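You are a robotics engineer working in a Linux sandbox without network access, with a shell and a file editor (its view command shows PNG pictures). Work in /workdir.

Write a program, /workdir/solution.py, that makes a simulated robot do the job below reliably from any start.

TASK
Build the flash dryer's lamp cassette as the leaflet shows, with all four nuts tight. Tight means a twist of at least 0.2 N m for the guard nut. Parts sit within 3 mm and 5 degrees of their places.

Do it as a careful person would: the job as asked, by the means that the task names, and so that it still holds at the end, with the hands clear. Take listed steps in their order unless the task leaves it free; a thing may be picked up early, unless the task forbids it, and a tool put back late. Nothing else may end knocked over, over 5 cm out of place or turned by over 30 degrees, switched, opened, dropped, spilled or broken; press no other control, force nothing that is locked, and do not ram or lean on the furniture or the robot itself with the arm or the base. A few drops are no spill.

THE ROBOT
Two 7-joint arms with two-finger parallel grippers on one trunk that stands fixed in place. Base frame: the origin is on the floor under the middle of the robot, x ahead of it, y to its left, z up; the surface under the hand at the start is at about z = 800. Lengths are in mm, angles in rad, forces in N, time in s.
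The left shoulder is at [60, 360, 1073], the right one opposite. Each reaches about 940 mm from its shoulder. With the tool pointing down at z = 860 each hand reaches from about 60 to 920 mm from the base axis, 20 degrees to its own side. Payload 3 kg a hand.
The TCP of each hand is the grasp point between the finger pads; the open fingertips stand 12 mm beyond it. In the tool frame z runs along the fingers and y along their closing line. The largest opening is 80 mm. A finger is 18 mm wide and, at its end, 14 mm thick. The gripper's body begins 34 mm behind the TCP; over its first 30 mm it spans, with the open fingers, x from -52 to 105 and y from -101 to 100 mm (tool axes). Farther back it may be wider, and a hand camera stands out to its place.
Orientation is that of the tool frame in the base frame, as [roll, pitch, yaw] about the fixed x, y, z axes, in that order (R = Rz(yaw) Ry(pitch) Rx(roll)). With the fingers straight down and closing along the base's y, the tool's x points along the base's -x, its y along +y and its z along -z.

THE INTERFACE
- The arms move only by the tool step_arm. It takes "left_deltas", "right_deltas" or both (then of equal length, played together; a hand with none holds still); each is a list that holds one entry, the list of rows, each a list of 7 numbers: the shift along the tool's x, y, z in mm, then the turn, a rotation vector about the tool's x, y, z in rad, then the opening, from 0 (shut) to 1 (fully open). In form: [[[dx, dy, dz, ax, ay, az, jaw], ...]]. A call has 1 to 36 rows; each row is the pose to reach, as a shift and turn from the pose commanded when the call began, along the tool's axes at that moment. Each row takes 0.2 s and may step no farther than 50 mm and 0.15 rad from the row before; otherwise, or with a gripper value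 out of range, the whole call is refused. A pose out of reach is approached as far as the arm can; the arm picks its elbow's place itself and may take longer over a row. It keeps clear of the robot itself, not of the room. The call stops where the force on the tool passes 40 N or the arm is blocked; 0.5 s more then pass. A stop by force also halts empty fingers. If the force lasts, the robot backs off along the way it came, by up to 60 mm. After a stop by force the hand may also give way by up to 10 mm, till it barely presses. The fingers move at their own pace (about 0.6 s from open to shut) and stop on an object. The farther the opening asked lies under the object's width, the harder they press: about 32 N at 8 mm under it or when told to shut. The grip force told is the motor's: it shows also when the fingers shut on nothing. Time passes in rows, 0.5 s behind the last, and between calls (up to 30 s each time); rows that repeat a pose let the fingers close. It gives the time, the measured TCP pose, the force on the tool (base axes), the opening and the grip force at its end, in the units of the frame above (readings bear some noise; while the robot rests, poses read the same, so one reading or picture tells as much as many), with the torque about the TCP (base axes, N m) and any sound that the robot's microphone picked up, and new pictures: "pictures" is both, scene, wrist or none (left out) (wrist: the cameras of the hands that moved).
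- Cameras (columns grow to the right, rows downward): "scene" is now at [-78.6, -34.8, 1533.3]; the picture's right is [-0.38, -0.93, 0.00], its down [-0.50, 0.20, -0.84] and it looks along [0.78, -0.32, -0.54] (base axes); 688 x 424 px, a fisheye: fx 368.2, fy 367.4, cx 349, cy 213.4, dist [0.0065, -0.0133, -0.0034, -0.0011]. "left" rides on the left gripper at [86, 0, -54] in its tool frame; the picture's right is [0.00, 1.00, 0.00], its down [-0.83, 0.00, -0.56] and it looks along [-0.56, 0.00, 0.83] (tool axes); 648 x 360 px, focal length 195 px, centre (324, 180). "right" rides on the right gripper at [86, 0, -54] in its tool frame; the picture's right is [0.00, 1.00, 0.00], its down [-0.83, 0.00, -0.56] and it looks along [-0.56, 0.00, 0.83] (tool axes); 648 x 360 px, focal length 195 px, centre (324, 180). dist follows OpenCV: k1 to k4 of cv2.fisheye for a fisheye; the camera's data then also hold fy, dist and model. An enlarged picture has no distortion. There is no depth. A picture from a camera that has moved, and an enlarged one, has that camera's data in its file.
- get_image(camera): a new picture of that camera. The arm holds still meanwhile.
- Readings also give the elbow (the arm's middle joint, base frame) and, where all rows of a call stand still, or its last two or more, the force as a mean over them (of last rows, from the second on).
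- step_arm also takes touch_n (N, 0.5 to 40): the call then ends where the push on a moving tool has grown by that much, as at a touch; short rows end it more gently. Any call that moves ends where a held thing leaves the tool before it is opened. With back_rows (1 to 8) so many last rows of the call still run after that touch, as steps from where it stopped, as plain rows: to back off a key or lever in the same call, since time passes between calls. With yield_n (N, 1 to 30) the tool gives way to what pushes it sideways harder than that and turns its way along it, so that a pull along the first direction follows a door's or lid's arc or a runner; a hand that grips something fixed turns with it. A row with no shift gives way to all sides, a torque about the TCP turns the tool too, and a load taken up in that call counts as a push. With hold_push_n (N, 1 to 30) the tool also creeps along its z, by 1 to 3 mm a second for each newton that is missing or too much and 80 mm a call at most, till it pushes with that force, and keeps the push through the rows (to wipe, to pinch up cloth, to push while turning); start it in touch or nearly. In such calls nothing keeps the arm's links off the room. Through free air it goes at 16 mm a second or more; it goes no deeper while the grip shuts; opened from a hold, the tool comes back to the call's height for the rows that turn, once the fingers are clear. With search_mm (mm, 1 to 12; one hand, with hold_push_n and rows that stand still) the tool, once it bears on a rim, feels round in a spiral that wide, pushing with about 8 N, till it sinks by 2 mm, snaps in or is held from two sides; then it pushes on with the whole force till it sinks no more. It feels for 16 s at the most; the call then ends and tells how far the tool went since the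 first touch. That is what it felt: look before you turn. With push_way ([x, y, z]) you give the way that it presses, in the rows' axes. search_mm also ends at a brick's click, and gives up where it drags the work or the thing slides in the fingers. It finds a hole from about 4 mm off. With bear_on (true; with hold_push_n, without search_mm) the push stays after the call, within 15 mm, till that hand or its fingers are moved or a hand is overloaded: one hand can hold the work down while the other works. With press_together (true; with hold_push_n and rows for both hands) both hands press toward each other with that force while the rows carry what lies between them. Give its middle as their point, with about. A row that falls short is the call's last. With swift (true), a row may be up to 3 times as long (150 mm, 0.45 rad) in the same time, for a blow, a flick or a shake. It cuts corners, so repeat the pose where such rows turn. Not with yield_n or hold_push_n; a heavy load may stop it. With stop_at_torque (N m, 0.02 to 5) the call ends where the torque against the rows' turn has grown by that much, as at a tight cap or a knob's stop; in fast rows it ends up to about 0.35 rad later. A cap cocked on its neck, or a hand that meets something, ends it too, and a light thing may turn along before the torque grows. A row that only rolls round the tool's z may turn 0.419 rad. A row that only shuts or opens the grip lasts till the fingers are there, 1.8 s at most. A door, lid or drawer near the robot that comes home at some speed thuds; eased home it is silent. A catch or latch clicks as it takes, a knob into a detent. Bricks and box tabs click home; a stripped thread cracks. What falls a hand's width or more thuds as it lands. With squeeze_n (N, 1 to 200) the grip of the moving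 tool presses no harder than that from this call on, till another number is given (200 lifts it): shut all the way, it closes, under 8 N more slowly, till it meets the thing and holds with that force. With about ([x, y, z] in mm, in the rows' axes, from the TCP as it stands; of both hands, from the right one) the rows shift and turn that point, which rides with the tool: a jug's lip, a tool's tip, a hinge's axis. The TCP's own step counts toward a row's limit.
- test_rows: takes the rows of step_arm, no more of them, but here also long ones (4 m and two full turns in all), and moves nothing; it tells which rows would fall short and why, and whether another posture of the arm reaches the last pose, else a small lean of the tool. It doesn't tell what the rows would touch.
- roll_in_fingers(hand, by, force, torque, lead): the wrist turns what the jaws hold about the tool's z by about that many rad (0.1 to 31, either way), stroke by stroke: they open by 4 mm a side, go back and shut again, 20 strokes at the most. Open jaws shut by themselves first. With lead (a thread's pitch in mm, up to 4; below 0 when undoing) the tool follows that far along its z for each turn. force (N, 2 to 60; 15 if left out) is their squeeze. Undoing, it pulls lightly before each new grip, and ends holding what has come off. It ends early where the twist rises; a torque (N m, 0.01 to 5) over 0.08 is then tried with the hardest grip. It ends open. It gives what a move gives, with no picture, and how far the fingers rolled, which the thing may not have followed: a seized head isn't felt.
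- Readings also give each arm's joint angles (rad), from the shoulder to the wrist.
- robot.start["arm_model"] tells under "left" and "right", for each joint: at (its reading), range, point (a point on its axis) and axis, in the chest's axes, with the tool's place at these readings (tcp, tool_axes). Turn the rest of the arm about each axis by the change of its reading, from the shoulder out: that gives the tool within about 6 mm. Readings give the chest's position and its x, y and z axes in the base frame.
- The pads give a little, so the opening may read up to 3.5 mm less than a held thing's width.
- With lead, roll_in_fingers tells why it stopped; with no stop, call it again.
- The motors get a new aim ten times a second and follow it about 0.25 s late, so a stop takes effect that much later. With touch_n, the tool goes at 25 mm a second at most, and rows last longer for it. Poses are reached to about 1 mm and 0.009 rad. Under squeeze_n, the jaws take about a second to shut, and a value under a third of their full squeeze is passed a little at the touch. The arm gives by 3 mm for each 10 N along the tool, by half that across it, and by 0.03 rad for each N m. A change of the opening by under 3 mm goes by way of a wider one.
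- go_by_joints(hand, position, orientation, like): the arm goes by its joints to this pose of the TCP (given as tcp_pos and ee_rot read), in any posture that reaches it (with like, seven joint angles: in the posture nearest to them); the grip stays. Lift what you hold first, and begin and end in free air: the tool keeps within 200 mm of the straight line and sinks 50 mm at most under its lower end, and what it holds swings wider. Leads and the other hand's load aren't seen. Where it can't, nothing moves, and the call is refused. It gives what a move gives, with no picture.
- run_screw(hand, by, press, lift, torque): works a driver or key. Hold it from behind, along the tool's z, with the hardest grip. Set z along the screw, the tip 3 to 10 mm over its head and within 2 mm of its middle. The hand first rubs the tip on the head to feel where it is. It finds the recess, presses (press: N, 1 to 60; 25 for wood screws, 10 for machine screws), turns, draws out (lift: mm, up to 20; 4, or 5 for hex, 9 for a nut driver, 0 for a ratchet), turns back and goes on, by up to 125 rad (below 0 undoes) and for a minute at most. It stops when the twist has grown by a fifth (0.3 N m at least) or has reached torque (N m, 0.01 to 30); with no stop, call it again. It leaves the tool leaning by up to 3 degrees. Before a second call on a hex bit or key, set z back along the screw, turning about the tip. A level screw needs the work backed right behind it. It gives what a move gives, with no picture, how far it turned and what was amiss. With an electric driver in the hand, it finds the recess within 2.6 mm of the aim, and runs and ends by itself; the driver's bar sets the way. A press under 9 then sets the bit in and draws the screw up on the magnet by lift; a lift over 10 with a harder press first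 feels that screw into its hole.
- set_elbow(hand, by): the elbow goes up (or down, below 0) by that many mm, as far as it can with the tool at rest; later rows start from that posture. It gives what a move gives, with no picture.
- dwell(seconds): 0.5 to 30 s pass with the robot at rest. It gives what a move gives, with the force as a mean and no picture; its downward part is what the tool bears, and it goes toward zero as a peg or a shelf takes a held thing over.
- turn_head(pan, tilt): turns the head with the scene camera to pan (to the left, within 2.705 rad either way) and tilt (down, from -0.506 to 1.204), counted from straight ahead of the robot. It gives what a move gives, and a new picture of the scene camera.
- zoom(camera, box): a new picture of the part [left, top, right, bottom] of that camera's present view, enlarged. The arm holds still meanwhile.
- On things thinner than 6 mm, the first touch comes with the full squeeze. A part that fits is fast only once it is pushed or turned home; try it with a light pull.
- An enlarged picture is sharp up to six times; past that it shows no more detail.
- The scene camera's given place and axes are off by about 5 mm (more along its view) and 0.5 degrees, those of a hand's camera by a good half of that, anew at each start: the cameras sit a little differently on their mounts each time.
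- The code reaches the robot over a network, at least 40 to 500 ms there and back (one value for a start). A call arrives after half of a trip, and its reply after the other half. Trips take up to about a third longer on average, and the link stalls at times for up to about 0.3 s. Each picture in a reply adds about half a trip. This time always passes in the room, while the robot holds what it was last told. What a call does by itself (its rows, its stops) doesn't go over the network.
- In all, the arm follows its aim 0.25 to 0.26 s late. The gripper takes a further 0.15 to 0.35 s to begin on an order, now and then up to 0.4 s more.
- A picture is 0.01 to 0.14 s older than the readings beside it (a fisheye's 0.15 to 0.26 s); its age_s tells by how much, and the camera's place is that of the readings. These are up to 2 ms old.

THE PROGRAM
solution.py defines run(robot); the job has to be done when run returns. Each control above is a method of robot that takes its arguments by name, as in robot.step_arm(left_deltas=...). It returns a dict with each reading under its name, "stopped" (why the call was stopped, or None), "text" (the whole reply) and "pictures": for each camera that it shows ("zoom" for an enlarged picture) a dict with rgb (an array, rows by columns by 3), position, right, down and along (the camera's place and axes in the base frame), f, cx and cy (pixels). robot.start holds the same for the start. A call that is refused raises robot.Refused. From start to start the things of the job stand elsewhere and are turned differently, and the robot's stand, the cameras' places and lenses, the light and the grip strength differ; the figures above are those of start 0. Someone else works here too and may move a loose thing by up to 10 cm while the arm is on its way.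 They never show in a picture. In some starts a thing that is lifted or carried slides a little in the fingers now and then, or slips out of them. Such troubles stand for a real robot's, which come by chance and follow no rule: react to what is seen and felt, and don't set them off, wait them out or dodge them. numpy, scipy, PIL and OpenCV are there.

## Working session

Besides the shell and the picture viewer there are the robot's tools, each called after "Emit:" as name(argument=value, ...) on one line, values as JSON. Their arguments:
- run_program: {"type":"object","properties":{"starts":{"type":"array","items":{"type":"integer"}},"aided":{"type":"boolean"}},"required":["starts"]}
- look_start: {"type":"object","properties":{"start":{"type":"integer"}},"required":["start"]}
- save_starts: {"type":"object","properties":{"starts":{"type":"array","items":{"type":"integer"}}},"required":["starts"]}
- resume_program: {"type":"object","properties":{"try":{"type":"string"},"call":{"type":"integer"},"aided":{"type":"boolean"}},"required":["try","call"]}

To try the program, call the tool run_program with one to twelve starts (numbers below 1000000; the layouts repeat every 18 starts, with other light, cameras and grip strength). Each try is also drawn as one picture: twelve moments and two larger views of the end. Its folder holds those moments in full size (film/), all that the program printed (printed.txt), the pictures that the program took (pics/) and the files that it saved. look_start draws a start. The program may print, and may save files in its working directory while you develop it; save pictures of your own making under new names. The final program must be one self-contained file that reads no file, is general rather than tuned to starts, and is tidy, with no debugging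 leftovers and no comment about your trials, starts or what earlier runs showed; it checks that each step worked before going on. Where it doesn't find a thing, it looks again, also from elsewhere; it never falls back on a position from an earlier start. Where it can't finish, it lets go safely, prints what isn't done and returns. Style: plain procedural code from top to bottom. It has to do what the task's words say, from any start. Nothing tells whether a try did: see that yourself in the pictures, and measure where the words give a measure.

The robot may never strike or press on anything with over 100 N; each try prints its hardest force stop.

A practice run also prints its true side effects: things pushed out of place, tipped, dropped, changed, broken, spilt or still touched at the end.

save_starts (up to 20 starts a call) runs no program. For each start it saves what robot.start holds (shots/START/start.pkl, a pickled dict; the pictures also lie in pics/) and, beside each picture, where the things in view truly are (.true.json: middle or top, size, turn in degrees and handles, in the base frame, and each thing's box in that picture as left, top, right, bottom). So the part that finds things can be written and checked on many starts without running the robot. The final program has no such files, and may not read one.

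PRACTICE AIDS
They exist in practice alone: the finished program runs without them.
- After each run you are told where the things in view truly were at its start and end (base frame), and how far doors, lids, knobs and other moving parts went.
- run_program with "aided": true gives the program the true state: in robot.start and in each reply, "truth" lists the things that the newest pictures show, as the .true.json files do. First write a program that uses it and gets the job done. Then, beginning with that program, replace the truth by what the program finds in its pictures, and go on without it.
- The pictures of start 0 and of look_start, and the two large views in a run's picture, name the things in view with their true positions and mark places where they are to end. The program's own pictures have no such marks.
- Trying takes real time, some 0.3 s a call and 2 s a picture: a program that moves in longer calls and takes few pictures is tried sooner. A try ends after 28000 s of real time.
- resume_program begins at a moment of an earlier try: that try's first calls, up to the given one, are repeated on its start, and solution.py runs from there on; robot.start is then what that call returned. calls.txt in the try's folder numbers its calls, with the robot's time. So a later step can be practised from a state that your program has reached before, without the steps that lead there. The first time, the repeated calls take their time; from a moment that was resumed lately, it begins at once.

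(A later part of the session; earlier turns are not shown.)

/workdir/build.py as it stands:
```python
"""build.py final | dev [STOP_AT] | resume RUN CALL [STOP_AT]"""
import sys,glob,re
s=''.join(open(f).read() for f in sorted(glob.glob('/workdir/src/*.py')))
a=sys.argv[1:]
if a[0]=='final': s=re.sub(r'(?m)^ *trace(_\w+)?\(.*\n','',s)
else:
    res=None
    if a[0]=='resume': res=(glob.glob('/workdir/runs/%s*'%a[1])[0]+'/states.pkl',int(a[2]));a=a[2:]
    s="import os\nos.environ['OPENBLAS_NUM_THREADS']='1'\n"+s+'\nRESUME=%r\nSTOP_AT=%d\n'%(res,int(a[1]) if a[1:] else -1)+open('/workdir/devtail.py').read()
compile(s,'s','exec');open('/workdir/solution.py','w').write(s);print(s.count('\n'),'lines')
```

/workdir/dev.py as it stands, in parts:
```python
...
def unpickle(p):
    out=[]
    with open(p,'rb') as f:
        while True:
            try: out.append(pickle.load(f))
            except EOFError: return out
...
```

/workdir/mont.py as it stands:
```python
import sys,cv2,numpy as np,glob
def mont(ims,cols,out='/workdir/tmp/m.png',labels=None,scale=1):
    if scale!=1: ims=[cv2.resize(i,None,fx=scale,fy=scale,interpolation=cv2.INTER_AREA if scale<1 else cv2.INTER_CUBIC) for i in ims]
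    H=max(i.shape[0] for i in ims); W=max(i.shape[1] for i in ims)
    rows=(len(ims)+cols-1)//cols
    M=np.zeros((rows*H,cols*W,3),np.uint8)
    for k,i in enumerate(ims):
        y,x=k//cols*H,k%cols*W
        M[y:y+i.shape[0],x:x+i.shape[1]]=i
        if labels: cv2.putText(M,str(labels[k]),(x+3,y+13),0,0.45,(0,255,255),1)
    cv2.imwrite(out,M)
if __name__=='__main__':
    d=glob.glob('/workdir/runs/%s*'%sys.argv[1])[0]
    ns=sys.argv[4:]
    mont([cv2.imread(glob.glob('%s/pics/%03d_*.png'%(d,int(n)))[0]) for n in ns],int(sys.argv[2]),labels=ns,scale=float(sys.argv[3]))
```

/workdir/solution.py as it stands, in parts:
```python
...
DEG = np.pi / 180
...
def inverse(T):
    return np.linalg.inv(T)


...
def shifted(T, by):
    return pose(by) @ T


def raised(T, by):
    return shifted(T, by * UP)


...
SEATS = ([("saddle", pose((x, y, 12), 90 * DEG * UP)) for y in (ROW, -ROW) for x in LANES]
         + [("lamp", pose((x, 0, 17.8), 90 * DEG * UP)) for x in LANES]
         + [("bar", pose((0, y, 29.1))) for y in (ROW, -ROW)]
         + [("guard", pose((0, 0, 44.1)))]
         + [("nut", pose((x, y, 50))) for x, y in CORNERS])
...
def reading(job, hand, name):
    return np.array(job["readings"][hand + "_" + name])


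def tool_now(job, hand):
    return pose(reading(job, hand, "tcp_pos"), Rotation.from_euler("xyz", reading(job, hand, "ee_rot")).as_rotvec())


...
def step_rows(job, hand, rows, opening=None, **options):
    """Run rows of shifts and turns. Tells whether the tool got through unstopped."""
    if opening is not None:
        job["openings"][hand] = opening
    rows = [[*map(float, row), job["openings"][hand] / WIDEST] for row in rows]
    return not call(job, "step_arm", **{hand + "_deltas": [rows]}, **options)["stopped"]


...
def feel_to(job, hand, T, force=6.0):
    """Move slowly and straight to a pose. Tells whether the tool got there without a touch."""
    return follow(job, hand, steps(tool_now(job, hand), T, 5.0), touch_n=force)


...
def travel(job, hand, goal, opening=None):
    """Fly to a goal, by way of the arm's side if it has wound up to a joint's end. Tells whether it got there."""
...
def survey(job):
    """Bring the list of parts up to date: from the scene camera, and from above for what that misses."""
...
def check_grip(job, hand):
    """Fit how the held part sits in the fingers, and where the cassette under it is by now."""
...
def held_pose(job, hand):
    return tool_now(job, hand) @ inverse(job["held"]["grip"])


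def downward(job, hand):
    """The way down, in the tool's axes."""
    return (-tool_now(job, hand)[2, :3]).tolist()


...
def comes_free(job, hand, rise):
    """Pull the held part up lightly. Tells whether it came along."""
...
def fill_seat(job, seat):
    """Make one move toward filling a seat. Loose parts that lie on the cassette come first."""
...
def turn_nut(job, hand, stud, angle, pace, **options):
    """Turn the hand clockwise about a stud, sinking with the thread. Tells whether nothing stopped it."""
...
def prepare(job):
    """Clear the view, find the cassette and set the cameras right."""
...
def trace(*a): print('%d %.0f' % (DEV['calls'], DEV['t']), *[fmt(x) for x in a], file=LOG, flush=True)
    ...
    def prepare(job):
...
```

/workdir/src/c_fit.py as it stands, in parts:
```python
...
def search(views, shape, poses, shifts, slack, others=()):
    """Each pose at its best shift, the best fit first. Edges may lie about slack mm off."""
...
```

Emit:
run_program(starts=[20,34,0,19,23,25], aided=true)

```text
start 20: the program ran to its end; ended at 1497 s after 816 calls; force stops 0; side effects: none; picture: runs/022_start20/film.png
truly, at the start (base frame, mm): lamp saddle middle [689.0, 246.0, 824.0], turned -67.0 degrees; lamp saddle middle [637.0, 223.0, 824.0], turned -45.0 degrees; lamp saddle middle [855.0, 50.0, 824.0], turned 5.0 degrees; lamp saddle middle [616.0, 329.0, 812.0], turned -112.0 degrees; lamp saddle middle [678.0, 161.0, 824.0], turned 115.0 degrees; lamp saddle middle [585.0, 21.0, 824.0], turned -15.0 degrees; lamp saddle middle [583.0, -21.0, 824.0], turned -167.0 degrees; quartz lamp middle [766.0, 180.0, 829.0], turned -90.0 degrees; quartz lamp middle [810.0, 304.0, 818.0], turned -177.0 degrees; quartz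 lamp middle [842.0, 180.0, 829.0], turned -90.0 degrees; quartz lamp middle [880.0, 180.0, 829.0], turned -90.0 degrees; keeper bar middle [597.0, 180.0, 825.0], turned -90.0 degrees; keeper bar middle [597.0, -340.0, 825.0], turned -90.0 degrees; lamp guard middle [860.0, -416.0, 822.0], turned -95.0 degrees; guard nut middle [585.0, -128.0, 820.0], turned 20.0 degrees; guard nut middle [543.0, -238.0, 812.0], turned 90.0 degrees
truly, at the end (base frame, mm): lamp saddle middle [782.0, 7.0, 832.0], turned -90.0 degrees; lamp saddle middle [668.0, 7.0, 832.0], turned 90.0 degrees; lamp saddle middle [706.0, -169.0, 832.0], turned 90.0 degrees; lamp saddle middle [744.0, -169.0, 832.0], turned -90.0 degrees; lamp saddle middle [744.0, 7.0, 832.0], turned 90.0 degrees; lamp saddle middle [668.0, -169.0, 832.0], turned 90.0 degrees; lamp saddle middle [782.0, -169.0, 832.0], turned -90.0 degrees; lamp saddle middle [706.0, 7.0, 832.0], turned -90.0 degrees; quartz lamp middle [705.0, -82.0, 838.0], turned -90.0 degrees; quartz lamp middle [668.0, -82.0, 838.0], turned 90.0 degrees; quartz lamp middle [782.0, -82.0, 838.0], turned -90.0 degrees; quartz lamp middle [743.0, -82.0, 838.0], turned -90.0 degrees; keeper bar middle [725.0, 8.0, 849.0], turned 0.0 degrees; keeper bar middle [725.0, -169.0, 849.0], turned -180.0 degrees; lamp guard middle [725.0, -80.0, 864.0], turned -90.0 degrees; guard nut middle [813.0, 7.0, 870.0], turned 43.0 degrees
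4 of 4 nuts are tight

start 34: the program ran to its end; ended at 1568 s after 896 calls; force stops 0; side effects: none; picture: runs/022_start34/film.png
truly, at the start (base frame, mm): lamp saddle middle [594.0, 334.0, 812.0], turned -157.0 degrees; lamp saddle middle [634.0, 217.0, 824.0], turned 26.0 degrees; lamp saddle middle [521.0, -119.0, 824.0], turned 153.0 degrees; lamp saddle middle [678.0, 290.0, 824.0], turned 110.0 degrees; lamp saddle middle [670.0, 350.0, 812.0], turned 100.0 degrees; lamp saddle middle [852.0, -5.0, 824.0], turned 76.0 degrees; lamp saddle middle [730.0, 332.0, 812.0], turned 70.0 degrees; lamp saddle middle [881.0, 55.0, 810.0], turned -132.0 degrees; quartz lamp middle [716.0, 180.0, 829.0], turned -90.0 degrees; quartz lamp middle [754.0, 180.0, 829.0], turned -90.0 degrees; quartz lamp middle [950.0, 244.0, 806.0], turned 109.0 degrees; quartz lamp middle [830.0, 180.0, 829.0], turned -90.0 degrees; keeper bar middle [547.0, 180.0, 825.0], turned -90.0 degrees; keeper bar middle [547.0, -340.0, 825.0], turned -90.0 degrees; lamp guard middle [745.0, -340.0, 822.0], turned -90.0 degrees; guard nut middle [497.0, 21.0, 808.0], turned 28.0 degrees
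truly, at the end (base frame, mm): lamp saddle middle [656.0, -169.0, 832.0], turned -90.0 degrees; lamp saddle middle [732.0, 7.0, 832.0], turned 90.0 degrees; lamp saddle middle [618.0, 7.0, 832.0], turned -90.0 degrees; lamp saddle middle [656.0, 7.0, 832.0], turned 90.0 degrees; lamp saddle middle [694.0, 7.0, 832.0], turned 90.0 degrees; lamp saddle middle [694.0, -169.0, 832.0], turned 90.0 degrees; lamp saddle middle [732.0, -169.0, 832.0], turned 90.0 degrees; lamp saddle middle [618.0, -169.0, 832.0], turned -90.0 degrees; quartz lamp middle [732.0, -82.0, 838.0], turned -90.0 degrees; quartz lamp middle [694.0, -82.0, 838.0], turned -90.0 degrees; quartz lamp middle [618.0, -82.0, 838.0], turned 90.0 degrees; quartz lamp middle [656.0, -82.0, 838.0], turned -90.0 degrees; keeper bar middle [675.0, 7.0, 849.0], turned 0.0 degrees; keeper bar middle [674.0, -169.0, 849.0], turned 180.0 degrees; lamp guard middle [675.0, -81.0, 864.0], turned -90.0 degrees; guard nut middle [587.0, -169.0, 870.0], turned -36.0 degrees
4 of 4 nuts are tight

start 0: the program ran to its end; ended at 1289 s after 736 calls; force stops 0; side effects: none; picture: runs/022_start0/film.png
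truly, at the start (base frame, mm): lamp saddle middle [613.0, 317.0, 824.0], turned 0.0 degrees; lamp saddle middle [877.0, 242.0, 812.0], turned -93.0 degrees; lamp saddle middle [519.0, -24.0, 824.0], turned -120.0 degrees; lamp saddle middle [851.0, -9.0, 824.0], turned 154.0 degrees; lamp saddle middle [522.0, 82.0, 824.0], turned 53.0 degrees; lamp saddle middle [684.0, 380.0, 812.0], turned -10.0 degrees; lamp saddle middle [887.0, 296.0, 812.0], turned -88.0 degrees; lamp saddle middle [758.0, 376.0, 812.0], turned 96.0 degrees; quartz lamp middle [716.0, 230.0, 829.0], turned -90.0 degrees; quartz lamp middle [754.0, 230.0, 829.0], turned -90.0 degrees; quartz lamp middle [792.0, 230.0, 829.0], turned -90.0 degrees; quartz lamp middle [774.0, 103.0, 818.0], turned 180.0 degrees; keeper bar middle [547.0, 230.0, 825.0], turned -90.0 degrees; keeper bar middle [547.0, -290.0, 825.0], turned -90.0 degrees; lamp guard middle [745.0, -290.0, 822.0], turned -90.0 degrees; guard nut middle [866.0, -134.0, 811.0], turned -68.0 degrees
truly, at the end (base frame, mm): lamp saddle middle [694.0, 58.0, 832.0], turned 90.0 degrees; lamp saddle middle [618.0, 58.0, 832.0], turned 90.0 degrees; lamp saddle middle [732.0, -118.0, 832.0], turned -90.0 degrees; lamp saddle middle [656.0, -118.0, 832.0], turned 90.0 degrees; lamp saddle middle [732.0, 58.0, 832.0], turned 90.0 degrees; lamp saddle middle [656.0, 58.0, 832.0], turned 90.0 degrees; lamp saddle middle [618.0, -118.0, 832.0], turned -90.0 degrees; lamp saddle middle [694.0, -118.0, 832.0], turned 90.0 degrees; quartz lamp middle [732.0, -30.0, 838.0], turned -90.0 degrees; quartz lamp middle [694.0, -31.0, 838.0], turned -90.0 degrees; quartz lamp middle [656.0, -31.0, 838.0], turned -90.0 degrees; quartz lamp middle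 [618.0, -30.0, 838.0], turned 90.0 degrees; keeper bar middle [674.0, 58.0, 849.0], turned 0.0 degrees; keeper bar middle [675.0, -118.0, 849.0], turned 0.0 degrees; lamp guard middle [674.0, -30.0, 864.0], turned -90.0 degrees; guard nut middle [587.0, 58.0, 870.0], turned -117.0 degrees
4 of 4 nuts are tight

start 19: the program ran to its end; ended at 1303 s after 720 calls; force stops 0; side effects: none; picture: runs/022_start19/film.png
truly, at the start (base frame, mm): lamp saddle middle [603.0, 92.0, 824.0], turned 72.0 degrees; lamp saddle middle [501.0, 33.0, 812.0], turned -97.0 degrees; lamp saddle middle [810.0, -74.0, 824.0], turned 58.0 degrees; lamp saddle middle [833.0, -153.0, 824.0], turned -18.0 degrees; lamp saddle middle [583.0, 339.0, 812.0], turned -94.0 degrees; lamp saddle middle [884.0, 236.0, 812.0], turned -110.0 degrees; lamp saddle middle [688.0, 345.0, 812.0], turned 167.0 degrees; lamp saddle middle [876.0, -14.0, 812.0], turned 116.0 degrees; quartz lamp middle [716.0, 180.0, 829.0], turned -90.0 degrees; quartz lamp middle [754.0, 180.0, 829.0], turned -90.0 degrees; quartz lamp middle [792.0, 180.0, 829.0], turned -90.0 degrees; quartz lamp middle [830.0, 180.0, 829.0], turned -90.0 degrees; keeper bar middle [547.0, 180.0, 825.0], turned -90.0 degrees; keeper bar middle [547.0, -340.0, 825.0], turned -90.0 degrees; lamp guard middle [720.0, -340.0, 822.0], turned -118.0 degrees; guard nut middle [495.0, -316.0, 808.0], turned 4.0 degrees
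truly, at the end (base frame, mm): lamp saddle middle [618.0, 6.0, 832.0], turned -90.0 degrees; lamp saddle middle [656.0, 6.0, 832.0], turned -90.0 degrees; lamp saddle middle [732.0, -170.0, 832.0], turned 89.0 degrees; lamp saddle middle [694.0, 6.0, 832.0], turned -90.0 degrees; lamp saddle middle [656.0, -170.0, 832.0], turned -90.0 degrees; lamp saddle middle [694.0, -170.0, 832.0], turned -90.0 degrees; lamp saddle middle [732.0, 6.0, 832.0], turned -90.0 degrees; lamp saddle middle [618.0, -169.0, 832.0], turned -90.0 degrees; quartz lamp middle [695.0, -83.0, 838.0], turned -90.0 degrees; quartz lamp middle [656.0, -83.0, 838.0], turned -90.0 degrees; quartz lamp middle [618.0, -82.0, 838.0], turned -90.0 degrees; quartz lamp middle [732.0, -83.0, 838.0], turned -90.0 degrees; keeper bar middle [675.0, 6.0, 849.0], turned 0.0 degrees; keeper bar middle [676.0, -169.0, 849.0], turned -180.0 degrees; lamp guard middle [675.0, -81.0, 864.0], turned -90.0 degrees; guard nut middle [763.0, -169.0, 870.0], turned 84.0 degrees
4 of 4 nuts are tight

start 23: the program ran to its end; ended at 1727 s after 973 calls; force stops 0; side effects: none; picture: runs/022_start23/film.png
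truly, at the start (base frame, mm): lamp saddle middle [722.0, 283.0, 812.0], turned 39.0 degrees; lamp saddle middle [662.0, 248.0, 824.0], turned -11.0 degrees; lamp saddle middle [881.0, -83.0, 810.0], turned 160.0 degrees; lamp saddle middle [483.0, 241.0, 812.0], turned 115.0 degrees; lamp saddle middle [597.0, 53.0, 824.0], turned -174.0 degrees; lamp saddle middle [500.0, -3.0, 818.0], turned 122.0 degrees; lamp saddle middle [584.0, 286.0, 810.0], turned 121.0 degrees; lamp saddle middle [815.0, -144.0, 824.0], turned 13.0 degrees; quartz lamp middle [716.0, 130.0, 829.0], turned -90.0 degrees; quartz lamp middle [754.0, 130.0, 829.0], turned -90.0 degrees; quartz lamp middle [792.0, 130.0, 829.0], turned -90.0 degrees; quartz lamp middle [627.0, 235.0, 818.0], turned -87.0 degrees; keeper bar middle [547.0, 130.0, 825.0], turned -90.0 degrees; keeper bar middle [547.0, -390.0, 825.0], turned -90.0 degrees; lamp guard middle [745.0, -390.0, 822.0], turned -90.0 degrees; guard nut middle [872.0, -235.0, 812.0], turned 85.0 degrees
truly, at the end (base frame, mm): lamp saddle middle [618.0, -42.0, 832.0], turned 90.0 degrees; lamp saddle middle [733.0, -218.0, 832.0], turned -90.0 degrees; lamp saddle middle [618.0, -218.0, 832.0], turned 90.0 degrees; lamp saddle middle [695.0, -218.0, 832.0], turned -90.0 degrees; lamp saddle middle [732.0, -42.0, 832.0], turned 90.0 degrees; lamp saddle middle [656.0, -42.0, 832.0], turned 90.0 degrees; lamp saddle middle [657.0, -218.0, 832.0], turned 90.0 degrees; lamp saddle middle [694.0, -42.0, 832.0], turned -90.0 degrees; quartz lamp middle [732.0, -129.0, 838.0], turned -90.0 degrees; quartz lamp middle [656.0, -131.0, 838.0], turned -90.0 degrees; quartz lamp middle [694.0, -131.0, 838.0], turned -90.0 degrees; quartz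 lamp middle [618.0, -130.0, 838.0], turned -90.0 degrees; keeper bar middle [675.0, -42.0, 849.0], turned -180.0 degrees; keeper bar middle [676.0, -218.0, 849.0], turned -180.0 degrees; lamp guard middle [675.0, -130.0, 864.0], turned -90.0 degrees; guard nut middle [587.0, -42.0, 870.0], turned 180.0 degrees
4 of 4 nuts are tight

start 25: the program ran to its end; ended at 1236 s after 753 calls; force stops 0; side effects: none; picture: runs/022_start25/film.png
truly, at the start (base frame, mm): lamp saddle middle [661.0, 125.0, 824.0], turned 7.0 degrees; lamp saddle middle [498.0, 176.0, 812.0], turned -91.0 degrees; lamp saddle middle [664.0, 355.0, 824.0], turned -156.0 degrees; lamp saddle middle [886.0, -57.0, 812.0], turned 90.0 degrees; lamp saddle middle [759.0, 117.0, 824.0], turned 89.0 degrees; lamp saddle middle [870.0, 237.0, 818.0], turned 49.0 degrees; lamp saddle middle [872.0, -3.0, 812.0], turned 36.0 degrees; lamp saddle middle [572.0, 388.0, 812.0], turned 178.0 degrees; quartz lamp middle [716.0, 230.0, 829.0], turned -90.0 degrees; quartz lamp middle [811.0, -8.0, 818.0], turned 95.0 degrees; quartz lamp middle [792.0, 230.0, 829.0], turned -90.0 degrees; quartz lamp middle [830.0, 230.0, 829.0], turned -90.0 degrees; keeper bar middle [547.0, 230.0, 825.0], turned -90.0 degrees; keeper bar middle [547.0, -290.0, 825.0], turned -90.0 degrees; lamp guard middle [761.0, -319.0, 822.0], turned -17.0 degrees; guard nut middle [496.0, -265.0, 808.0], turned 27.0 degrees
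truly, at the end (base frame, mm): lamp saddle middle [693.0, 57.0, 832.0], turned 90.0 degrees; lamp saddle middle [656.0, 57.0, 832.0], turned -90.0 degrees; lamp saddle middle [731.0, 57.0, 832.0], turned -90.0 degrees; lamp saddle middle [618.0, -119.0, 832.0], turned 90.0 degrees; lamp saddle middle [618.0, 57.0, 832.0], turned -90.0 degrees; lamp saddle middle [694.0, -119.0, 832.0], turned 90.0 degrees; lamp saddle middle [656.0, -119.0, 832.0], turned -90.0 degrees; lamp saddle middle [732.0, -118.0, 832.0], turned 90.0 degrees; quartz lamp middle [732.0, -31.0, 838.0], turned -90.0 degrees; quartz lamp middle [618.0, -30.0, 838.0], turned 90.0 degrees; quartz lamp middle [655.0, -32.0, 838.0], turned -90.0 degrees; quartz lamp middle [693.0, -32.0, 838.0], turned -90.0 degrees; keeper bar middle [675.0, 58.0, 849.0], turned 0.0 degrees; keeper bar middle [675.0, -118.0, 849.0], turned 0.0 degrees; lamp guard middle [674.0, -30.0, 864.0], turned 90.0 degrees; guard nut middle [763.0, 57.0, 870.0], turned 162.0 degrees
4 of 4 nuts are tight
```

```bash
cd /workdir && cat > audit.py <<'E'
import sys,glob,re,pickle,numpy as np
from dev import unpickle
for d in sorted(sum([glob.glob('runs/%s*'%a) for a in sys.argv[1:]],[])):
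    L=open(d+'/log.txt').read().split('\n');print('==',d,[l for l in L if 'STATE' in l][-1], open(d+'/printed.txt').read().split('\n')[:-1])
    seq='';last=None
    for l in L:
        w=l.split()
        if len(w)<3: continue
        if w[2]=='STATE':
            if w[3]!=last: seq+=' '
            last=w[3]
        if w[2]=='PLAN': seq+=w[4][0].upper() if w[3]=='left' else w[4][0]
        if w[2]=='FREE': seq+='>' if 'None' not in l else '?'
        if w[2]=='put': seq+='+' if w[3]=='True' else '_'
        if w[2]=='TIGHTEN': seq+='t'
    print('  ',seq)
    for l in L:
        if '!' in l:
            s=re.sub(r'touch ?\d+ ?','',l.split('!')[1]).replace('step_arm','').strip()
            if s and not re.search('torque|^turn_head|^dwell',s): print('    ',l.split()[0],s[:130])
    print('   twists',[l.split('twists')[1].strip(' ()').split()[-3:] for l in L if 'twists' in l])
    S=unpickle(d+'/states.pkl');b0=S[0][1]['bench']
    print('   creep',[np.round((k['bench']-b0)[:2,3],1).tolist() for c,k in [S[len(S)//2]]+S[-7:-1]])
E
python3 audit.py 022 | cut -c1-220
```

```text
== runs/022_start0 736 1286 STATE 0 open; real 1288 cpu 75 mem 434 ['4 of 4 nuts are tight']
    S+ S+ S+ S+ S+ S+ s+ S_S_S++ L+ L+ L+ L+ B+ B+ g+ N++ n+ n+ n_n+ tttt
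     152 the left tool went since the first touch: [0.3, 0.0, -8.1] stopped in row 2 (left hand): it sank and bears again, or is held from 
   twists [['0.30', '0.38', '0.45'], ['0.26', '0.37', '0.44'], ['0.29', '0.24', '0.49'], ['0.34', '0.32', '0.45']]
   creep [[-0.3, 0.3], [0.2, -0.0], [-0.4, 0.1], [-0.4, 0.3], [-1.2, 0.1], [-1.0, 0.4], [-0.2, -0.2]]
== runs/022_start19 720 1300 STATE 0 open; real 1277 cpu 67 mem 409 ['4 of 4 nuts are tight']
    S+ s+ s+ s+ s+ S+ SS+ s+ L+ L+ L+ L+ B+ b+ g+ N+ N+ n+ n+ tttt
     97 the right tool went since the first touch: [-0.4, -1.2, 0.1] stopped in row 2 (right hand): it sank and bears again, or is held fr
   twists [['0.39', '0.51', '0.51'], ['0.26', '0.34', '0.36'], ['0.24', '0.29', '0.48'], ['0.25', '0.31', '0.47']]
   creep [[-0.0, -0.1], [-0.5, -1.9], [-0.3, -1.6], [-1.1, -1.1], [-0.2, -1.2], [0.2, -1.4], [-0.5, -1.0]]
== runs/022_start20 816 1495 STATE 0 open; real 1461 cpu 83 mem 409 ['4 of 4 nuts are tight']
    S+ S+ S+ SS+ s+ S_s+ S+ L_S_s+ L+ L+ L+ L+ B+ b+ g+ N+ n+ n+ n_n+ tttt
     94 the left tool went since the first touch: [-1.3, 0.4, 0.2] stopped in row 2 (left hand): it sank and bears again, or is held from 
     149 the right tool went since the first touch: [-2.7, 0.3, -8.8] stopped in row 2 (right hand): it sank and bears again, or is held fr
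     724 right hand out of reach, approached as far as the arm can: row 16 (row 16: the arm is stretched; short by 1.0 mm and 0.07 rad)
     729 right hand out of reach, approached as far as the arm can: row 16 (row 16: the arm is stretched; short by 1.0 mm and 0.052 rad)
     734 right hand out of reach, approached as far as the arm can: row 16 (row 16: the arm is stretched; short by 1.0 mm and 0.052 rad)
     739 right hand out of reach, approached as far as the arm can: row 16 (row 16: the arm is stretched; short by 1.0 mm and 0.07 rad)
     749 right hand out of reach, approached as far as the arm can: row 16 (row 16: the arm is stretched; short by 1.0 mm and 0.052 rad)
     759 right hand out of reach, approached as far as the arm can: row 16 (row 16: the arm is stretched; short by 1.0 mm and 0.052 rad)
     789 right hand out of reach, approached as far as the arm can: row 16 (row 16: the arm is stretched; short by 1.0 mm and 0.07 rad)
   twists [['0.32', '0.38', '0.63'], ['0.28', '0.29', '0.42'], ['0.25', '0.40', '0.33'], ['0.38', '0.34', '0.40']]
   creep [[-0.9, 0.4], [-0.4, 0.4], [-0.7, 0.2], [-0.4, 0.1], [-0.4, -0.8], [-0.3, -0.4], [-0.1, -0.3]]
== runs/022_start23 973 1725 STATE 0 open; real 1736 cpu 136 mem 430 ['4 of 4 nuts are tight']
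    s+ s+ s+ S+ S_s+ s+ S_S_s+ s_S_s+ l+ L+ L+ L+ b+ b+ g+ n+ n++++_n++++ n+ n_N_N_N_N_N_N_N+ tttt
     95 the right tool went since the first touch: [-0.8, -1.2, 0.1] stopped in row 2 (right hand): it sank and bears again, or is held fr
     174 the right tool went since the first touch: [-0.1, -0.1, -7.8] stopped in row 2 (right hand): it sank and bears again, or is held f
   twists [['0.22', '0.37', '0.49'], ['0.24', '0.36', '0.37'], ['0.27', '0.40', '0.43'], ['0.28', '0.41', '0.33']]
   creep [[0.2, 0.2], [0.2, 0.8], [0.3, 0.0], [0.1, 0.3], [-0.2, -0.2], [0.9, -0.0], [0.6, 0.1]]
== runs/022_start25 753 1235 STATE 0 open; real 1255 cpu 81 mem 395 ['4 of 4 nuts are tight']
    S+ S+ S+ S_S+ S+ S+ s_s+ s_S_S+ L+ L+ L+ l+ B+ B+ g+ N+ n+ n+ n+ tttt
     56 the left tool went since the first touch: [-0.2, -0.3, -8.0] stopped in row 2 (left hand): it sank and bears again, or is held fro
     96 the left tool went since the first touch: [-0.1, 0.1, -7.9] stopped in row 2 (left hand): it sank and bears again, or is held from
     152 the left tool went since the first touch: [0.1, 0.8, -8.4] stopped in row 2 (left hand): it sank and bears again, or is held from 
     212 the right tool went since the first touch: [-0.4, -0.7, 0.2] stopped in row 2 (right hand): it sank and bears again, or is held fr
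   twists [['0.38', '0.47', '0.54'], ['0.32', '0.37', '0.61'], ['0.25', '0.30', '0.42'], ['0.27', '0.43', '0.43']]
   creep [[-0.1, 0.3], [-0.8, -2.0], [-0.6, -1.4], [0.1, -0.0], [-0.6, -0.7], [-0.3, -0.5], [0.1, -0.8]]
== runs/022_start34 896 1565 STATE 0 open; real 1563 cpu 95 mem 392 ['4 of 4 nuts are tight']
    S+ S+ S+ S+ S_s+ s+ S_S+ S_S_S+ L+ L+ L+ >L_L+ B+ b+ g+ N+ N+ n++++_n++++_n+ n_n+ tttt
     56 the left tool went since the first touch: [-2.0, 0.6, -8.9] stopped in row 2 (left hand): it sank and bears again, or is held from
     77 the left tool went since the first touch: [-0.2, 0.7, -8.1] stopped in row 2 (left hand): it sank and bears again, or is held from
     153 the right tool went since the first touch: [-0.3, -0.2, -0.1] stopped in row 2 (right hand): it sank and bears again, or is held f
     425 the right tool went since the first touch: [-0.6, -0.3, -7.9] stopped in row 2 (right hand): it sank and bears again, or is held f
     427 the right tool went since the first touch: [1.0, 1.0, -13.1] stopped in row 2 (right hand): it sank and bears again, or is held fr
   twists [['0.30', '0.34', '0.43'], ['0.19', '0.33', '0.42'], ['0.37', '0.23', '0.35'], ['0.37', '0.39', '0.49']]
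   creep [[-0.6, -0.4], [0.9, -0.3], [1.0, -0.6], [0.2, 0.2], [-0.5, -1.1], [-0.2, -0.7], [0.3, -0.6]]
```

```bash
cd /workdir && grep -n "PLAN.* nut" runs/022_start23/log.txt | cut -c1-150; awk '$1>=535 && $1<=612' runs/022_start23/log.txt | grep -v "there?\|rests\|refit\|bench\|travel" | cut -c1-170 | head -70
```

```text
611:455 823 PLAN right nut <496.1 -480.1 808.3 y-0.1 t2.1> <495.9 -479.8 814.8 y179.9 t177.9> 40.00 True 0.52
640:478 863 PLAN right nut <642.8 -558.0 808.5 y0.2 t2.8> <642.4 -557.9 814.9 y-149.8 t177.2> 40.00 True 0.02
710:533 950 PLAN right nut <609.9 43.5 820.0 y83.0 t0.0> <609.9 43.5 826.5 y-87.0 t180.0> 40.00 True 0.01
775:585 1028 PLAN right nut <676.5 -515.0 820.6 y0.3 t3.5> <676.1 -514.9 827.1 y-149.7 t176.5> 40.00 True 0.03
804:607 1060 PLAN right nut <871.1 -233.3 813.1 y84.4 t86.9> <872.1 -233.4 817.0 y-5.7 t156.9> 40.00 False 12.90
827:622 1091 PLAN left nut <611.2 46.6 825.0 y-89.6 t90.0> <611.2 44.3 831.7 y90.4 t155.0> 40.00 False 14.52
852:640 1126 PLAN left nut <610.0 46.7 825.0 y-75.6 t90.0> <610.6 44.2 829.0 y104.3 t180.0> 40.00 False 17.68
875:655 1147 PLAN left nut <609.2 47.3 825.0 y-74.7 t90.0> <609.9 44.9 829.0 y105.3 t180.0> 40.00 False 20.68
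898:670 1168 PLAN left nut <609.3 47.7 825.0 y-75.4 t90.0> <609.9 45.4 831.7 y104.7 t155.0> 40.00 False 23.02
922:686 1193 PLAN left nut <608.3 47.3 825.0 y-76.4 t90.0> <608.8 44.8 829.0 y103.4 t180.0> 40.00 False 26.68
945:701 1214 PLAN left nut <609.8 48.5 825.0 y-74.5 t90.0> <610.4 46.3 831.7 y105.3 t155.0> 40.00 False 29.02
968:716 1239 PLAN left nut <558.3 125.8 820.0 y-0.2 t0.0> <558.3 125.8 826.5 y109.8 t180.0> 40.00 True 0.01
537 956  replan (<610.5 43.8 826.5 y-86.5 t180.0> <-0.0 0.0 6.5 y180.0 t180.0> 40.00 True 0.01)
539 960   at part (0.17 0.25 -1.16) (-0.40 -0.10 0.50)
540 961   holding 26.40 26 25.50 (0.20 -0.90 -0.20)
541 963  put True <587.6 -218.2 870.0 y120.2 t0.0> 0.01
544 968   grip <0.3 0.0 5.3 y180.0 t180.0> -> <-1.2 -0.1 6.4 y180.0 t178.3> (0.72 0.68 0.60)
547 970   grip <-1.2 -0.1 6.4 y180.0 t178.3> -> <-1.1 -0.1 6.5 y180.0 t178.5> (0.70 0.65 0.55)
549 973     ! step_arm touch 2 
549 973   nut off (-0.74 -0.63 6.17) (-1.20 0.80 0.40)
550 976   nut off (0.59 -1.25 6.20) (0.20 1.10 3.40)
551 978   pull (0.30 -0.50 12.40) (0.00 -0.50 0.10)
551 978  put True <586.8 -219.8 870.0 y120.3 t0.0> 0.02
554 983   grip <-1.1 -0.1 6.5 y180.0 t178.5> -> <-1.5 -0.1 6.7 y180.0 t177.7> (0.74 0.67 0.57)
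557 985   grip <-1.5 -0.1 6.7 y180.0 t177.7> -> <-1.7 -0.2 6.9 y180.0 t177.9> (0.70 0.70 0.60)
559 988     ! step_arm touch 2 
559 988   nut off (0.19 0.49 5.78) (0.20 0.60 0.40)
560 991   nut off (2.95 -1.33 5.95) (-0.10 -0.10 2.90)
561 992   pull (-0.70 -0.20 11.80) (0.00 1.10 -0.30)
561 992  put True <587.2 -219.7 870.0 y120.2 t0.0> 0.04
564 998   grip <-1.7 -0.2 6.9 y180.0 t177.9> -> <-1.7 -0.2 6.7 y180.0 t177.3> (0.75 0.70 0.60)
567 1000   grip <-1.7 -0.2 6.7 y180.0 t177.3> -> <-1.9 -0.2 7.0 y-180.0 t177.2> (0.76 0.71 0.61)
569 1003     ! step_arm touch 2 
569 1003   nut off (0.49 0.37 5.66) (0.20 0.80 0.60)
570 1007   nut off (-0.50 -0.58 5.66) (-1.50 0.90 2.80)
571 1008   pull (-0.80 -0.10 12.80) (0.30 0.00 -0.30)
571 1008  put True <587.2 -219.8 870.0 y120.2 t0.0> 0.06
574 1014   grip <-1.9 -0.2 7.0 y-180.0 t177.2> -> <-1.7 -0.3 6.7 y-180.0 t176.6> (0.73 0.68 0.58)
577 1016   grip <-1.7 -0.3 6.7 y-180.0 t176.6> -> <-1.8 -0.4 6.9 y-180.0 t176.6> (0.75 0.70 0.60)
579 1019     ! step_arm touch 2 
579 1019   nut off (0.35 0.07 5.78) (0.00 0.30 0.10)
580 1023   nut off (0.08 0.31 4.67) (-0.40 0.60 3.20)
581 1024     ! step_arm touch 2 
582 1025     ! step_arm touch 2 
582 1025   pull (-0.30 -0.10 0.00) (-1.30 -1.10 -0.40)
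585 1028 STATE 2 open; real 975 cpu 111 mem 430
585 1028 PLAN right nut <676.5 -515.0 820.6 y0.3 t3.5> <676.1 -514.9 827.1 y-149.7 t176.5> 40.00 True 0.03
589 1035  replan (<676.6 -517.6 826.5 y-149.6 t180.0> <-0.0 0.0 6.5 y180.0 t180.0> 40.00 True 0.02)
591 1039   at part (-0.64 0.05 -0.46) (0.50 0.80 0.20)
592 1040   holding 25.30 26 24.70 (0.00 0.20 -0.70)
593 1041  put True <763.5 -218.5 869.9 y120.3 t0.0> 0.01
596 1047   grip <-0.6 0.0 5.8 y180.0 t180.0> -> <-1.6 -0.2 7.0 y-180.0 t179.8> (0.74 0.69 0.59)
599 1049   grip <-1.6 -0.2 7.0 y-180.0 t179.8> -> <-1.3 -0.2 6.9 y-180.0 t179.6> (0.72 0.67 0.52)
601 1052     ! step_arm touch 2 
601 1052   nut off (0.73 -0.31 4.94) (3.40 0.00 -1.60)
602 1055   nut off (-1.76 1.08 4.82) (-12.50 0.10 4.10)
603 1056     ! step_arm touch 2 
604 1058     ! step_arm touch 2 
604 1058   pull (-0.10 -0.10 0.00) (0.70 -0.20 -0.20)
607 1060 STATE 1 open; real 1010 cpu 113 mem 430
607 1060 PLAN right nut <871.1 -233.3 813.1 y84.4 t86.9> <872.1 -233.4 817.0 y-5.7 t156.9> 40.00 False 12.90
611 1071  replan (<873.6 -234.2 816.6 y-6.0 t155.0> <-2.3 0.0 2.9 y0.0 t65.0> 40.00 False 13.19)
```

```bash
cd /workdir && cat > nutstat.py <<'E'
import sys,glob,re
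for d in sorted(sum([glob.glob('runs/%s*'%a) for a in sys.argv[1:]],[])):
    L=open(d+'/log.txt').read().split('\n');offs=[];g=None
    for l in L:
        if '  grip ' in l: g=l.split('->')[1].split('>')[0];offs=[]
        if ' put ' in l: p=l.split('<')[1][:12]
        if 'holding' in l: gap=l.split()[3]
        if 'nut off' in l: offs.append(l.split('nut off')[1])
        if ' pull ' in l and offs:
            z=float(l.split('(')[1].split()[2].strip(')'));print(d[5:].replace('_start','_'),l.split()[0],'FAIL' if z>4 else 'ok  ',p,gap,g,*offs);offs=[]
E
python3 nutstat.py 017 020 021 022 | sed 's/\([0-9]\.[0-9]\)[0-9]/\1/g'
```

```text
017_0 465 ok   763.7 58.0 8 24.5  <-1.2 -0.2 7.5 y-180.0 t179.1  (-0.2 0.1 5.5) (0.2 -1.2 -0.8)  (-1.0 0.0 4.8) (2.0 1.2 2.8)
017_0 507 ok   587.8 -118.6 24.5  <-0.1 -0.1 6.3 y180.0 t178.1  (0.1 0.6 6.1) (-1.1 0.1 0.0)  (1.0 0.0 5.6) (2.4 0.7 3.2)
017_0 547 ok   762.7 -118.2 25.7  <-0.5 -0.0 5.8 y180.0 t179.9  (1.2 -0.8 6.6) (3.7 1.1 -1.0)  (-1.0 0.5 6.1) (-6.6 -0.3 1.8)
017_0 569 ok   585.2 55.9 8 24.8  <-1.0 -0.2 8.8 y180.0 t144.4  (0.5 -0.1 5.3) (0.0 0.6 -0.1)  (1.4 0.6 5.1) (8.7 5.7 2.6)
017_16 479 ok   763.5 7.4 86 26.1  <-1.7 -0.2 7.1 y-180.0 t178.9  (-0.0 0.2 6.3) (0.2 0.5 -0.1)  (-0.5 0.0 4.8) (8.4 -0.8 3.8)
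017_16 501 ok   587.4 -168.2 26.2  <-2.2 -0.1 8.5 y-180.0 t178.4  (-0.0 0.1 5.5) (1.2 0.2 -0.3)  (-1.0 0.4 5.1) (6.8 -1.6 2.2)
017_16 525 ok   762.9 -168.4 26.0  <-1.3 -0.1 7.4 y180.0 t179.7  (0.2 0.9 5.5) (-0.8 0.1 -0.5)  (0.1 0.8 5.1) (-5.2 3.0 2.7)
017_16 548 ok   585.7 6.4 86 24.4  <-1.7 -0.3 11.9 y179.9 t142.1  (-0.5 0.6 5.2) (-0.2 0.4 0.4)  (0.0 0.3 4.9) (-5.3 -0.4 3.5)
017_2 475 ok   813.6 8.2 86 26.1  <-2.8 -0.4 10.4 y-180.0 t160.2  (0.3 -0.0 6.0) (-0.7 0.3 -0.9)  (-0.9 -0.7 5.9) (-5.5 0.1 4.2)
017_2 499 ok   638.6 -168.6 24.7  <-0.7 -0.1 5.9 y180.0 t178.0  (-0.6 0.3 5.7) (0.0 -0.9 -0.1)  (-1.0 0.4 5.3) (-4.1 1.4 1.0)
017_2 521 ok   814.3 -168.7 26.2  <-0.5 -0.1 6.7 y-180.0 t179.1  (0.3 -0.1 6.4) (1.4 1.4 -0.1)  (-0.9 0.4 5.8) (-6.1 1.6 2.0)
017_2 575 ok   636.3 8.3 86 25.8  <-2.1 -0.6 7.2 y-180.0 t178.0  (1.0 -0.5 5.9) (0.2 -0.3 -0.1)  (-0.9 0.0 5.5) (8.6 -3.1 0.8)
021_22 536 ok   763.3 -92.8  25.5  <-1.3 0.1 6.1 y180.0 t175.6  (-0.6 1.0 6.4) (-1.9 -0.5 0.6)  (2.4 -0.4 6.3) (0.8 1.5 2.8)
021_22 558 ok   585.5 -267.6 26.1  <-1.3 0.0 6.5 y180.0 t178.5  (0.7 -0.8 6.4) (0.4 -0.1 -0.7)  (-0.9 0.4 4.6) (-7.0 3.5 2.0)
021_22 580 ok   763.0 -270.0 24.3  <0.0 0.0 6.4 y180.0 t179.7  (0.1 -0.1 7.1) (-0.1 0.2 0.2)  (0.3 0.8 5.9) (0.7 1.7 3.2)
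021_22 602 ok   587.5 -93.3  24.5  <1.7 0.5 10.0 y179.9 t140.0  (-0.2 -0.6 6.6) (-0.6 0.0 -0.4)  (-0.0 0.0 6.5) (4.0 -2.3 3.2)
021_30 463 ok   814.5 58.4 8 26.2  <-4.7 0.0 10.7 y180.0 t169.8  (0.3 0.6 6.0) (0.0 -0.2 0.5)  (-0.3 -1.9 5.6) (2.9 -3.0 2.1)
021_30 486 FAIL 637.5 -118.4 24.6  <-1.3 0.0 5.7 y-180.0 t178.9  (0.0 -0.4 6.8) (-0.4 0.2 -0.1)  (1.9 -1.1 6.8) (-0.4 -0.3 3.2)
021_30 496 FAIL 637.1 -119.0 24.6  <-1.5 -0.0 5.8 y-180.0 t178.1  (0.6 0.2 6.8) (1.2 0.1 0.1)  (2.9 -1.6 6.8) (-0.8 -0.4 4.7)
021_30 507 ok   636.9 -119.0 24.6  <-1.5 0.1 6.0 y180.0 t177.8  (0.2 0.2 6.6) (-0.4 -0.3 0.4)  (1.9 0.6 5.7) (-2.6 0.3 2.6)
021_30 544 ok   813.1 -117.8 24.9  <0.7 0.0 6.1 y-180.0 t179.7  (-0.0 0.5 6.7) (1.7 0.0 0.4)  (0.8 0.2 6.2) (6.3 1.6 2.1)
021_30 566 ok   636.5 57.1 8 26.2  <0.9 -0.0 5.1 y180.0 t179.1  (-0.2 0.0 6.4) (0.6 0.6 0.7)  (0.8 -0.3 6.1) (6.3 1.8 2.4)
022_0 430 ok   762.9 59.0 8 24.8  <-1.6 -0.0 6.7 y180.0 t177.2  (0.1 -0.6 5.5) (0.2 -1.5 0.2)  (-0.5 -0.4 5.4) (-0.5 -2.1 4.1)
022_0 454 ok   587.8 -118.0 25.8  <0.4 -0.1 7.2 y180.0 t178.6  (0.2 0.0 6.1) (0.0 -1.0 0.1)  (-1.6 0.6 5.4) (-3.4 1.7 3.2)
022_0 476 ok   763.3 -117.3 24.6  <-0.5 0.0 6.5 y180.0 t179.8  (-0.5 0.3 6.0) (0.3 0.4 -0.8)  (0.1 0.1 5.6) (-6.0 -0.4 2.8)
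022_0 515 ok   586.4 57.5 8 26.3  <-0.8 -0.2 5.9 y-180.0 t179.3  (0.0 0.2 6.5) (-0.6 0.9 0.4)  (0.6 -0.2 5.9) (-2.7 -0.5 3.2)
022_19 414 ok   762.5 7.5 87 26.2  <-0.5 0.2 7.5 y-180.0 t178.7  (0.3 -0.2 5.4) (0.8 -1.3 -0.3)  (-0.1 -0.7 5.0) (3.2 -3.5 1.4)
022_19 436 ok   586.2 -167.4 26.1  <-2.1 0.1 7.5 y-180.0 t178.2  (0.4 0.1 5.8) (0.7 3.0 -0.5)  (-0.4 0.0 5.4) (8.1 -0.9 2.7)
022_19 460 ok   762.5 -168.8 26.3  <-0.1 0.3 7.3 y-180.0 t179.8  (-0.3 0.7 5.3) (1.6 0.7 -4.6)  (-0.3 1.6 4.7) (-4.2 2.0 3.2)
022_19 483 ok   586.4 6.0 87 24.7  <0.1 0.1 6.4 y-180.0 t178.8  (1.3 -0.2 5.9) (-0.5 0.6 0.3)  (0.4 0.8 5.3) (1.4 3.1 2.3)
022_20 461 ok   812.3 8.3 86 26.1  <-0.1 -0.2 8.5 y-180.0 t159.4  (0.3 0.0 6.1) (1.6 -0.8 -0.4)  (-0.6 -0.8 5.8) (4.4 -2.3 2.9)
022_20 485 ok   637.4 -168.3 26.3  <-0.6 0.1 7.0 y-180.0 t178.4  (-0.5 -0.1 5.7) (0.3 0.6 0.2)  (-1.0 0.6 5.1) (-6.7 2.5 2.6)
022_20 507 ok   813.0 -168.1 26.3  <-0.5 0.1 8.1 y-180.0 t179.5  (-0.3 0.8 5.8) (-0.2 1.3 0.7)  (0.6 0.4 5.4) (-0.4 2.0 3.7)
022_20 544 ok   636.3 7.6 86 25.6  <-1.0 0.1 7.0 y180.0 t179.4  (0.1 0.5 6.1) (0.6 1.0 0.0)  (1.6 0.8 5.6) (-3.3 -0.7 4.1)
022_23 475 ok   762.6 -42.9  26.3  <-0.8 -0.1 7.4 y-180.0 t179.7  (-0.0 -0.2 5.8) (0.1 0.2 0.5)  (-0.0 -0.3 5.2) (-4.2 -1.2 2.0)
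022_23 496 FAIL 587.5 -218.5 26.6  <-0.9 -0.3 7.5 y-180.0 t178.6  (0.7 -0.2 6.0) (-0.2 0.0 -0.3)  (2.0 -1.2 6.1) (-0.1 0.6 2.5)
022_23 506 FAIL 586.9 -219.5 26.6  <-1.8 -0.3 8.3 y180.0 t177.7  (0.1 -0.6 5.9) (-0.2 -0.6 -0.3)  (2.5 -2.3 6.0) (0.1 -0.3 6.0)
022_23 516 FAIL 587.3 -219.4 26.6  <-2.0 -0.2 8.6 y180.0 t177.3  (0.1 0.3 5.6) (-0.3 -0.1 -0.5)  (0.5 -1.0 5.5) (-0.8 -0.3 3.9)
022_23 526 FAIL 587.0 -219.5 26.6  <-1.8 -0.1 8.4 y180.0 t177.1  (0.7 0.0 5.7) (0.4 0.3 -0.5)  (-0.5 -1.5 5.6) (1.3 -0.5 3.0)
022_23 551 FAIL 587.6 -218.2 26.4  <-1.1 -0.1 6.5 y180.0 t178.5  (-0.7 -0.6 6.1) (-1.2 0.8 0.4)  (0.5 -1.2 6.2) (0.2 1.1 3.4)
022_23 561 FAIL 586.8 -219.8 26.4  <-1.7 -0.2 6.9 y180.0 t177.9  (0.1 0.4 5.7) (0.2 0.6 0.4)  (2.9 -1.3 5.9) (-0.1 -0.1 2.9)
022_23 571 FAIL 587.2 -219.7 26.4  <-1.9 -0.2 7.0 y-180.0 t177.2  (0.4 0.3 5.6) (0.2 0.8 0.6)  (-0.5 -0.5 5.6) (-1.5 0.9 2.8)
022_23 582 ok   587.2 -219.8 26.4  <-1.8 -0.4 6.9 y-180.0 t176.6  (0.3 0.0 5.7) (0.0 0.3 0.1)  (0.0 0.3 4.6) (-0.4 0.6 3.2)
022_23 604 ok   763.5 -218.5 25.3  <-1.3 -0.2 6.9 y-180.0 t179.6  (0.7 -0.3 4.9) (3.4 0.0 -1.6)  (-1.7 1.0 4.8) (-12.5 0.1 4.1)
022_23 737 ok   586.4 -41.9  26.5  <0.2 -0.5 7.8 y180.0 t178.6  (0.5 -0.4 5.8) (0.6 0.0 -0.3)  (-0.4 0.5 5.0) (-0.1 -1.4 3.6)
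022_25 460 ok   762.6 57.7 8 24.7  <-3.3 -0.1 7.7 y-180.0 t178.2  (-0.2 -0.1 5.5) (-0.4 -0.1 -0.2)  (-1.2 -0.4 5.2) (8.7 1.2 2.9)
022_25 484 ok   587.1 -118.0 26.3  <-2.1 -0.3 6.6 y-180.0 t178.4  (0.1 0.5 5.9) (0.6 2.5 -1.4)  (0.4 -0.0 4.4) (-7.9 4.3 1.7)
022_25 506 ok   762.5 -119.0 26.1  <0.3 -0.0 9.5 y180.0 t179.3  (0.5 0.0 6.1) (1.7 0.1 -0.9)  (-1.1 1.1 5.5) (-4.4 0.3 2.7)
022_25 528 ok   585.9 55.2 8 24.5  <-4.2 -0.2 7.1 y-180.0 t179.4  (1.3 0.4 5.4) (1.7 1.5 -1.5)  (0.4 1.4 5.1) (-16.1 2.7 2.8)
022_34 487 ok   762.9 6.3 86 26.4  <-0.2 -0.2 7.8 y180.0 t178.3  (0.0 -0.3 5.5) (0.7 0.3 -0.2)  (-1.5 -0.3 4.9) (-5.9 4.1 3.8)
022_34 509 ok   586.6 -167.5 24.6  <-2.0 -0.1 7.1 y-180.0 t179.3  (0.5 -0.1 5.6) (0.5 -0.2 -1.3)  (-0.2 0.0 5.1) (6.6 -0.1 3.5)
022_34 532 FAIL 762.2 -169.0 25.7  <-1.5 -0.1 7.7 y180.0 t179.1  (-0.2 -0.2 5.9) (0.2 0.0 -0.2)  (2.7 -2.0 5.9) (1.6 1.0 4.1)
022_34 542 FAIL 761.8 -170.3 25.7  <-2.2 -0.1 8.0 y180.0 t179.8  (0.4 0.3 5.6) (-0.1 -0.3 0.2)  (4.2 -2.4 5.4) (-1.2 0.2 3.3)
022_34 552 FAIL 761.8 -170.5 25.7  <-2.1 -0.1 8.0 y180.0 t179.8  (-0.1 -0.9 5.5) (0.0 -0.3 0.5)  (2.8 -2.9 5.6) (-1.1 -0.7 2.5)
022_34 562 FAIL 762.0 -170.4 25.7  <-2.6 -0.1 8.3 y-180.0 t179.7  (0.3 -0.1 5.1) (0.8 -0.8 -0.4)  (4.1 -2.5 5.2) (-0.5 -0.6 3.1)
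022_34 595 FAIL 762.0 -170.0 25.4  <-1.7 -0.0 8.8 y180.0 t179.3  (0.8 -0.5 5.2) (0.2 -0.5 -0.8)  (2.8 -1.8 5.0) (-1.8 -0.4 2.4)
022_34 605 FAIL 762.3 -170.0 25.4  <-1.5 0.0 8.7 y180.0 t179.2  (0.0 0.4 5.6) (-0.1 0.3 0.4)  (1.9 -0.7 5.5) (-0.1 -0.5 2.7)
022_34 615 FAIL 762.5 -170.0 25.4  <-1.5 0.0 8.7 y180.0 t179.4  (0.3 -0.4 5.6) (-0.4 0.4 0.3)  (2.2 -1.6 5.6) (-0.9 -1.3 4.3)
022_34 641 ok   762.5 -168.7 25.6  <-1.8 -0.1 7.6 y180.0 t179.7  (0.1 0.5 4.6) (1.6 -0.4 0.6)  (-0.0 1.2 4.3) (-10.1 2.3 1.3)
022_34 682 ok   587.3 7.1 86 26.2  <-1.4 -0.0 8.8 y180.0 t179.3  (-0.1 -0.3 6.7) (-0.1 -0.1 0.1)  (-0.7 0.7 4.4) (-7.8 2.2 2.3)
```

```bash
cd /workdir && python3 build.py dev && cat >> solution.py <<'E'

def build(job):
    prepare(job); survey(job)
    seat = SEATS[-2]
    def my_insert(job, hand, place):
        part = job['held']; on_bench = inverse(job["bench"]) @ place
        for k, d in enumerate((0, 1.0, 2.0, 2.0, 2.5, 2.5, 3, 3)):
            travel(job, hand, job['bench'] @ on_bench @ part['grip'])
            check_grip(job, hand); place = job["bench"] @ on_bench
            aim = shifted(place, d * np.array([np.cos(2.4 * k), np.sin(2.4 * k), 0]))
            feel_to(job, hand, raised(aim, 9) @ part["grip"])
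            def off(s): trace('X', k, d, s, (held_pose(job, hand) - place)[:3, 3], reading(job, hand, 'contact_force'))
            def touch(): feel_to(job, hand, raised(tool_now(job, hand), -12)); off('touch')
            touch(); free = comes_free(job, hand, 6); trace('X free after touch', free)
            if free:
                touch(); step_rows(job, hand, [np.zeros(6)] * 2, hold_push_n=4, search_mm=3.5, push_way=downward(job, hand)); off('search')
                trace('X', job['readings']['stopped'])
                free = comes_free(job, hand, 6); trace('X free after search', free)
            if free: touch()
            turn_nut(job, hand, place[:3, 3], 120 * DEG, 0.2, hold_push_n=4, push_way=downward(job, hand)); off('turned')
            free = comes_free(job, hand, 6); trace('X free after turn', free)
            for a in (120, 30, 30, 30):
                if not free:
                    turn_nut(job, hand, place[:3, 3], -a * DEG, 0.2); free = comes_free(job, hand, 6); trace('X undo', a, free)
            if not free: break
        raise RuntimeError('done')
    globals()['insert'] = my_insert
    fill_seat(job, seat)
E
```

```text
2015 lines
```

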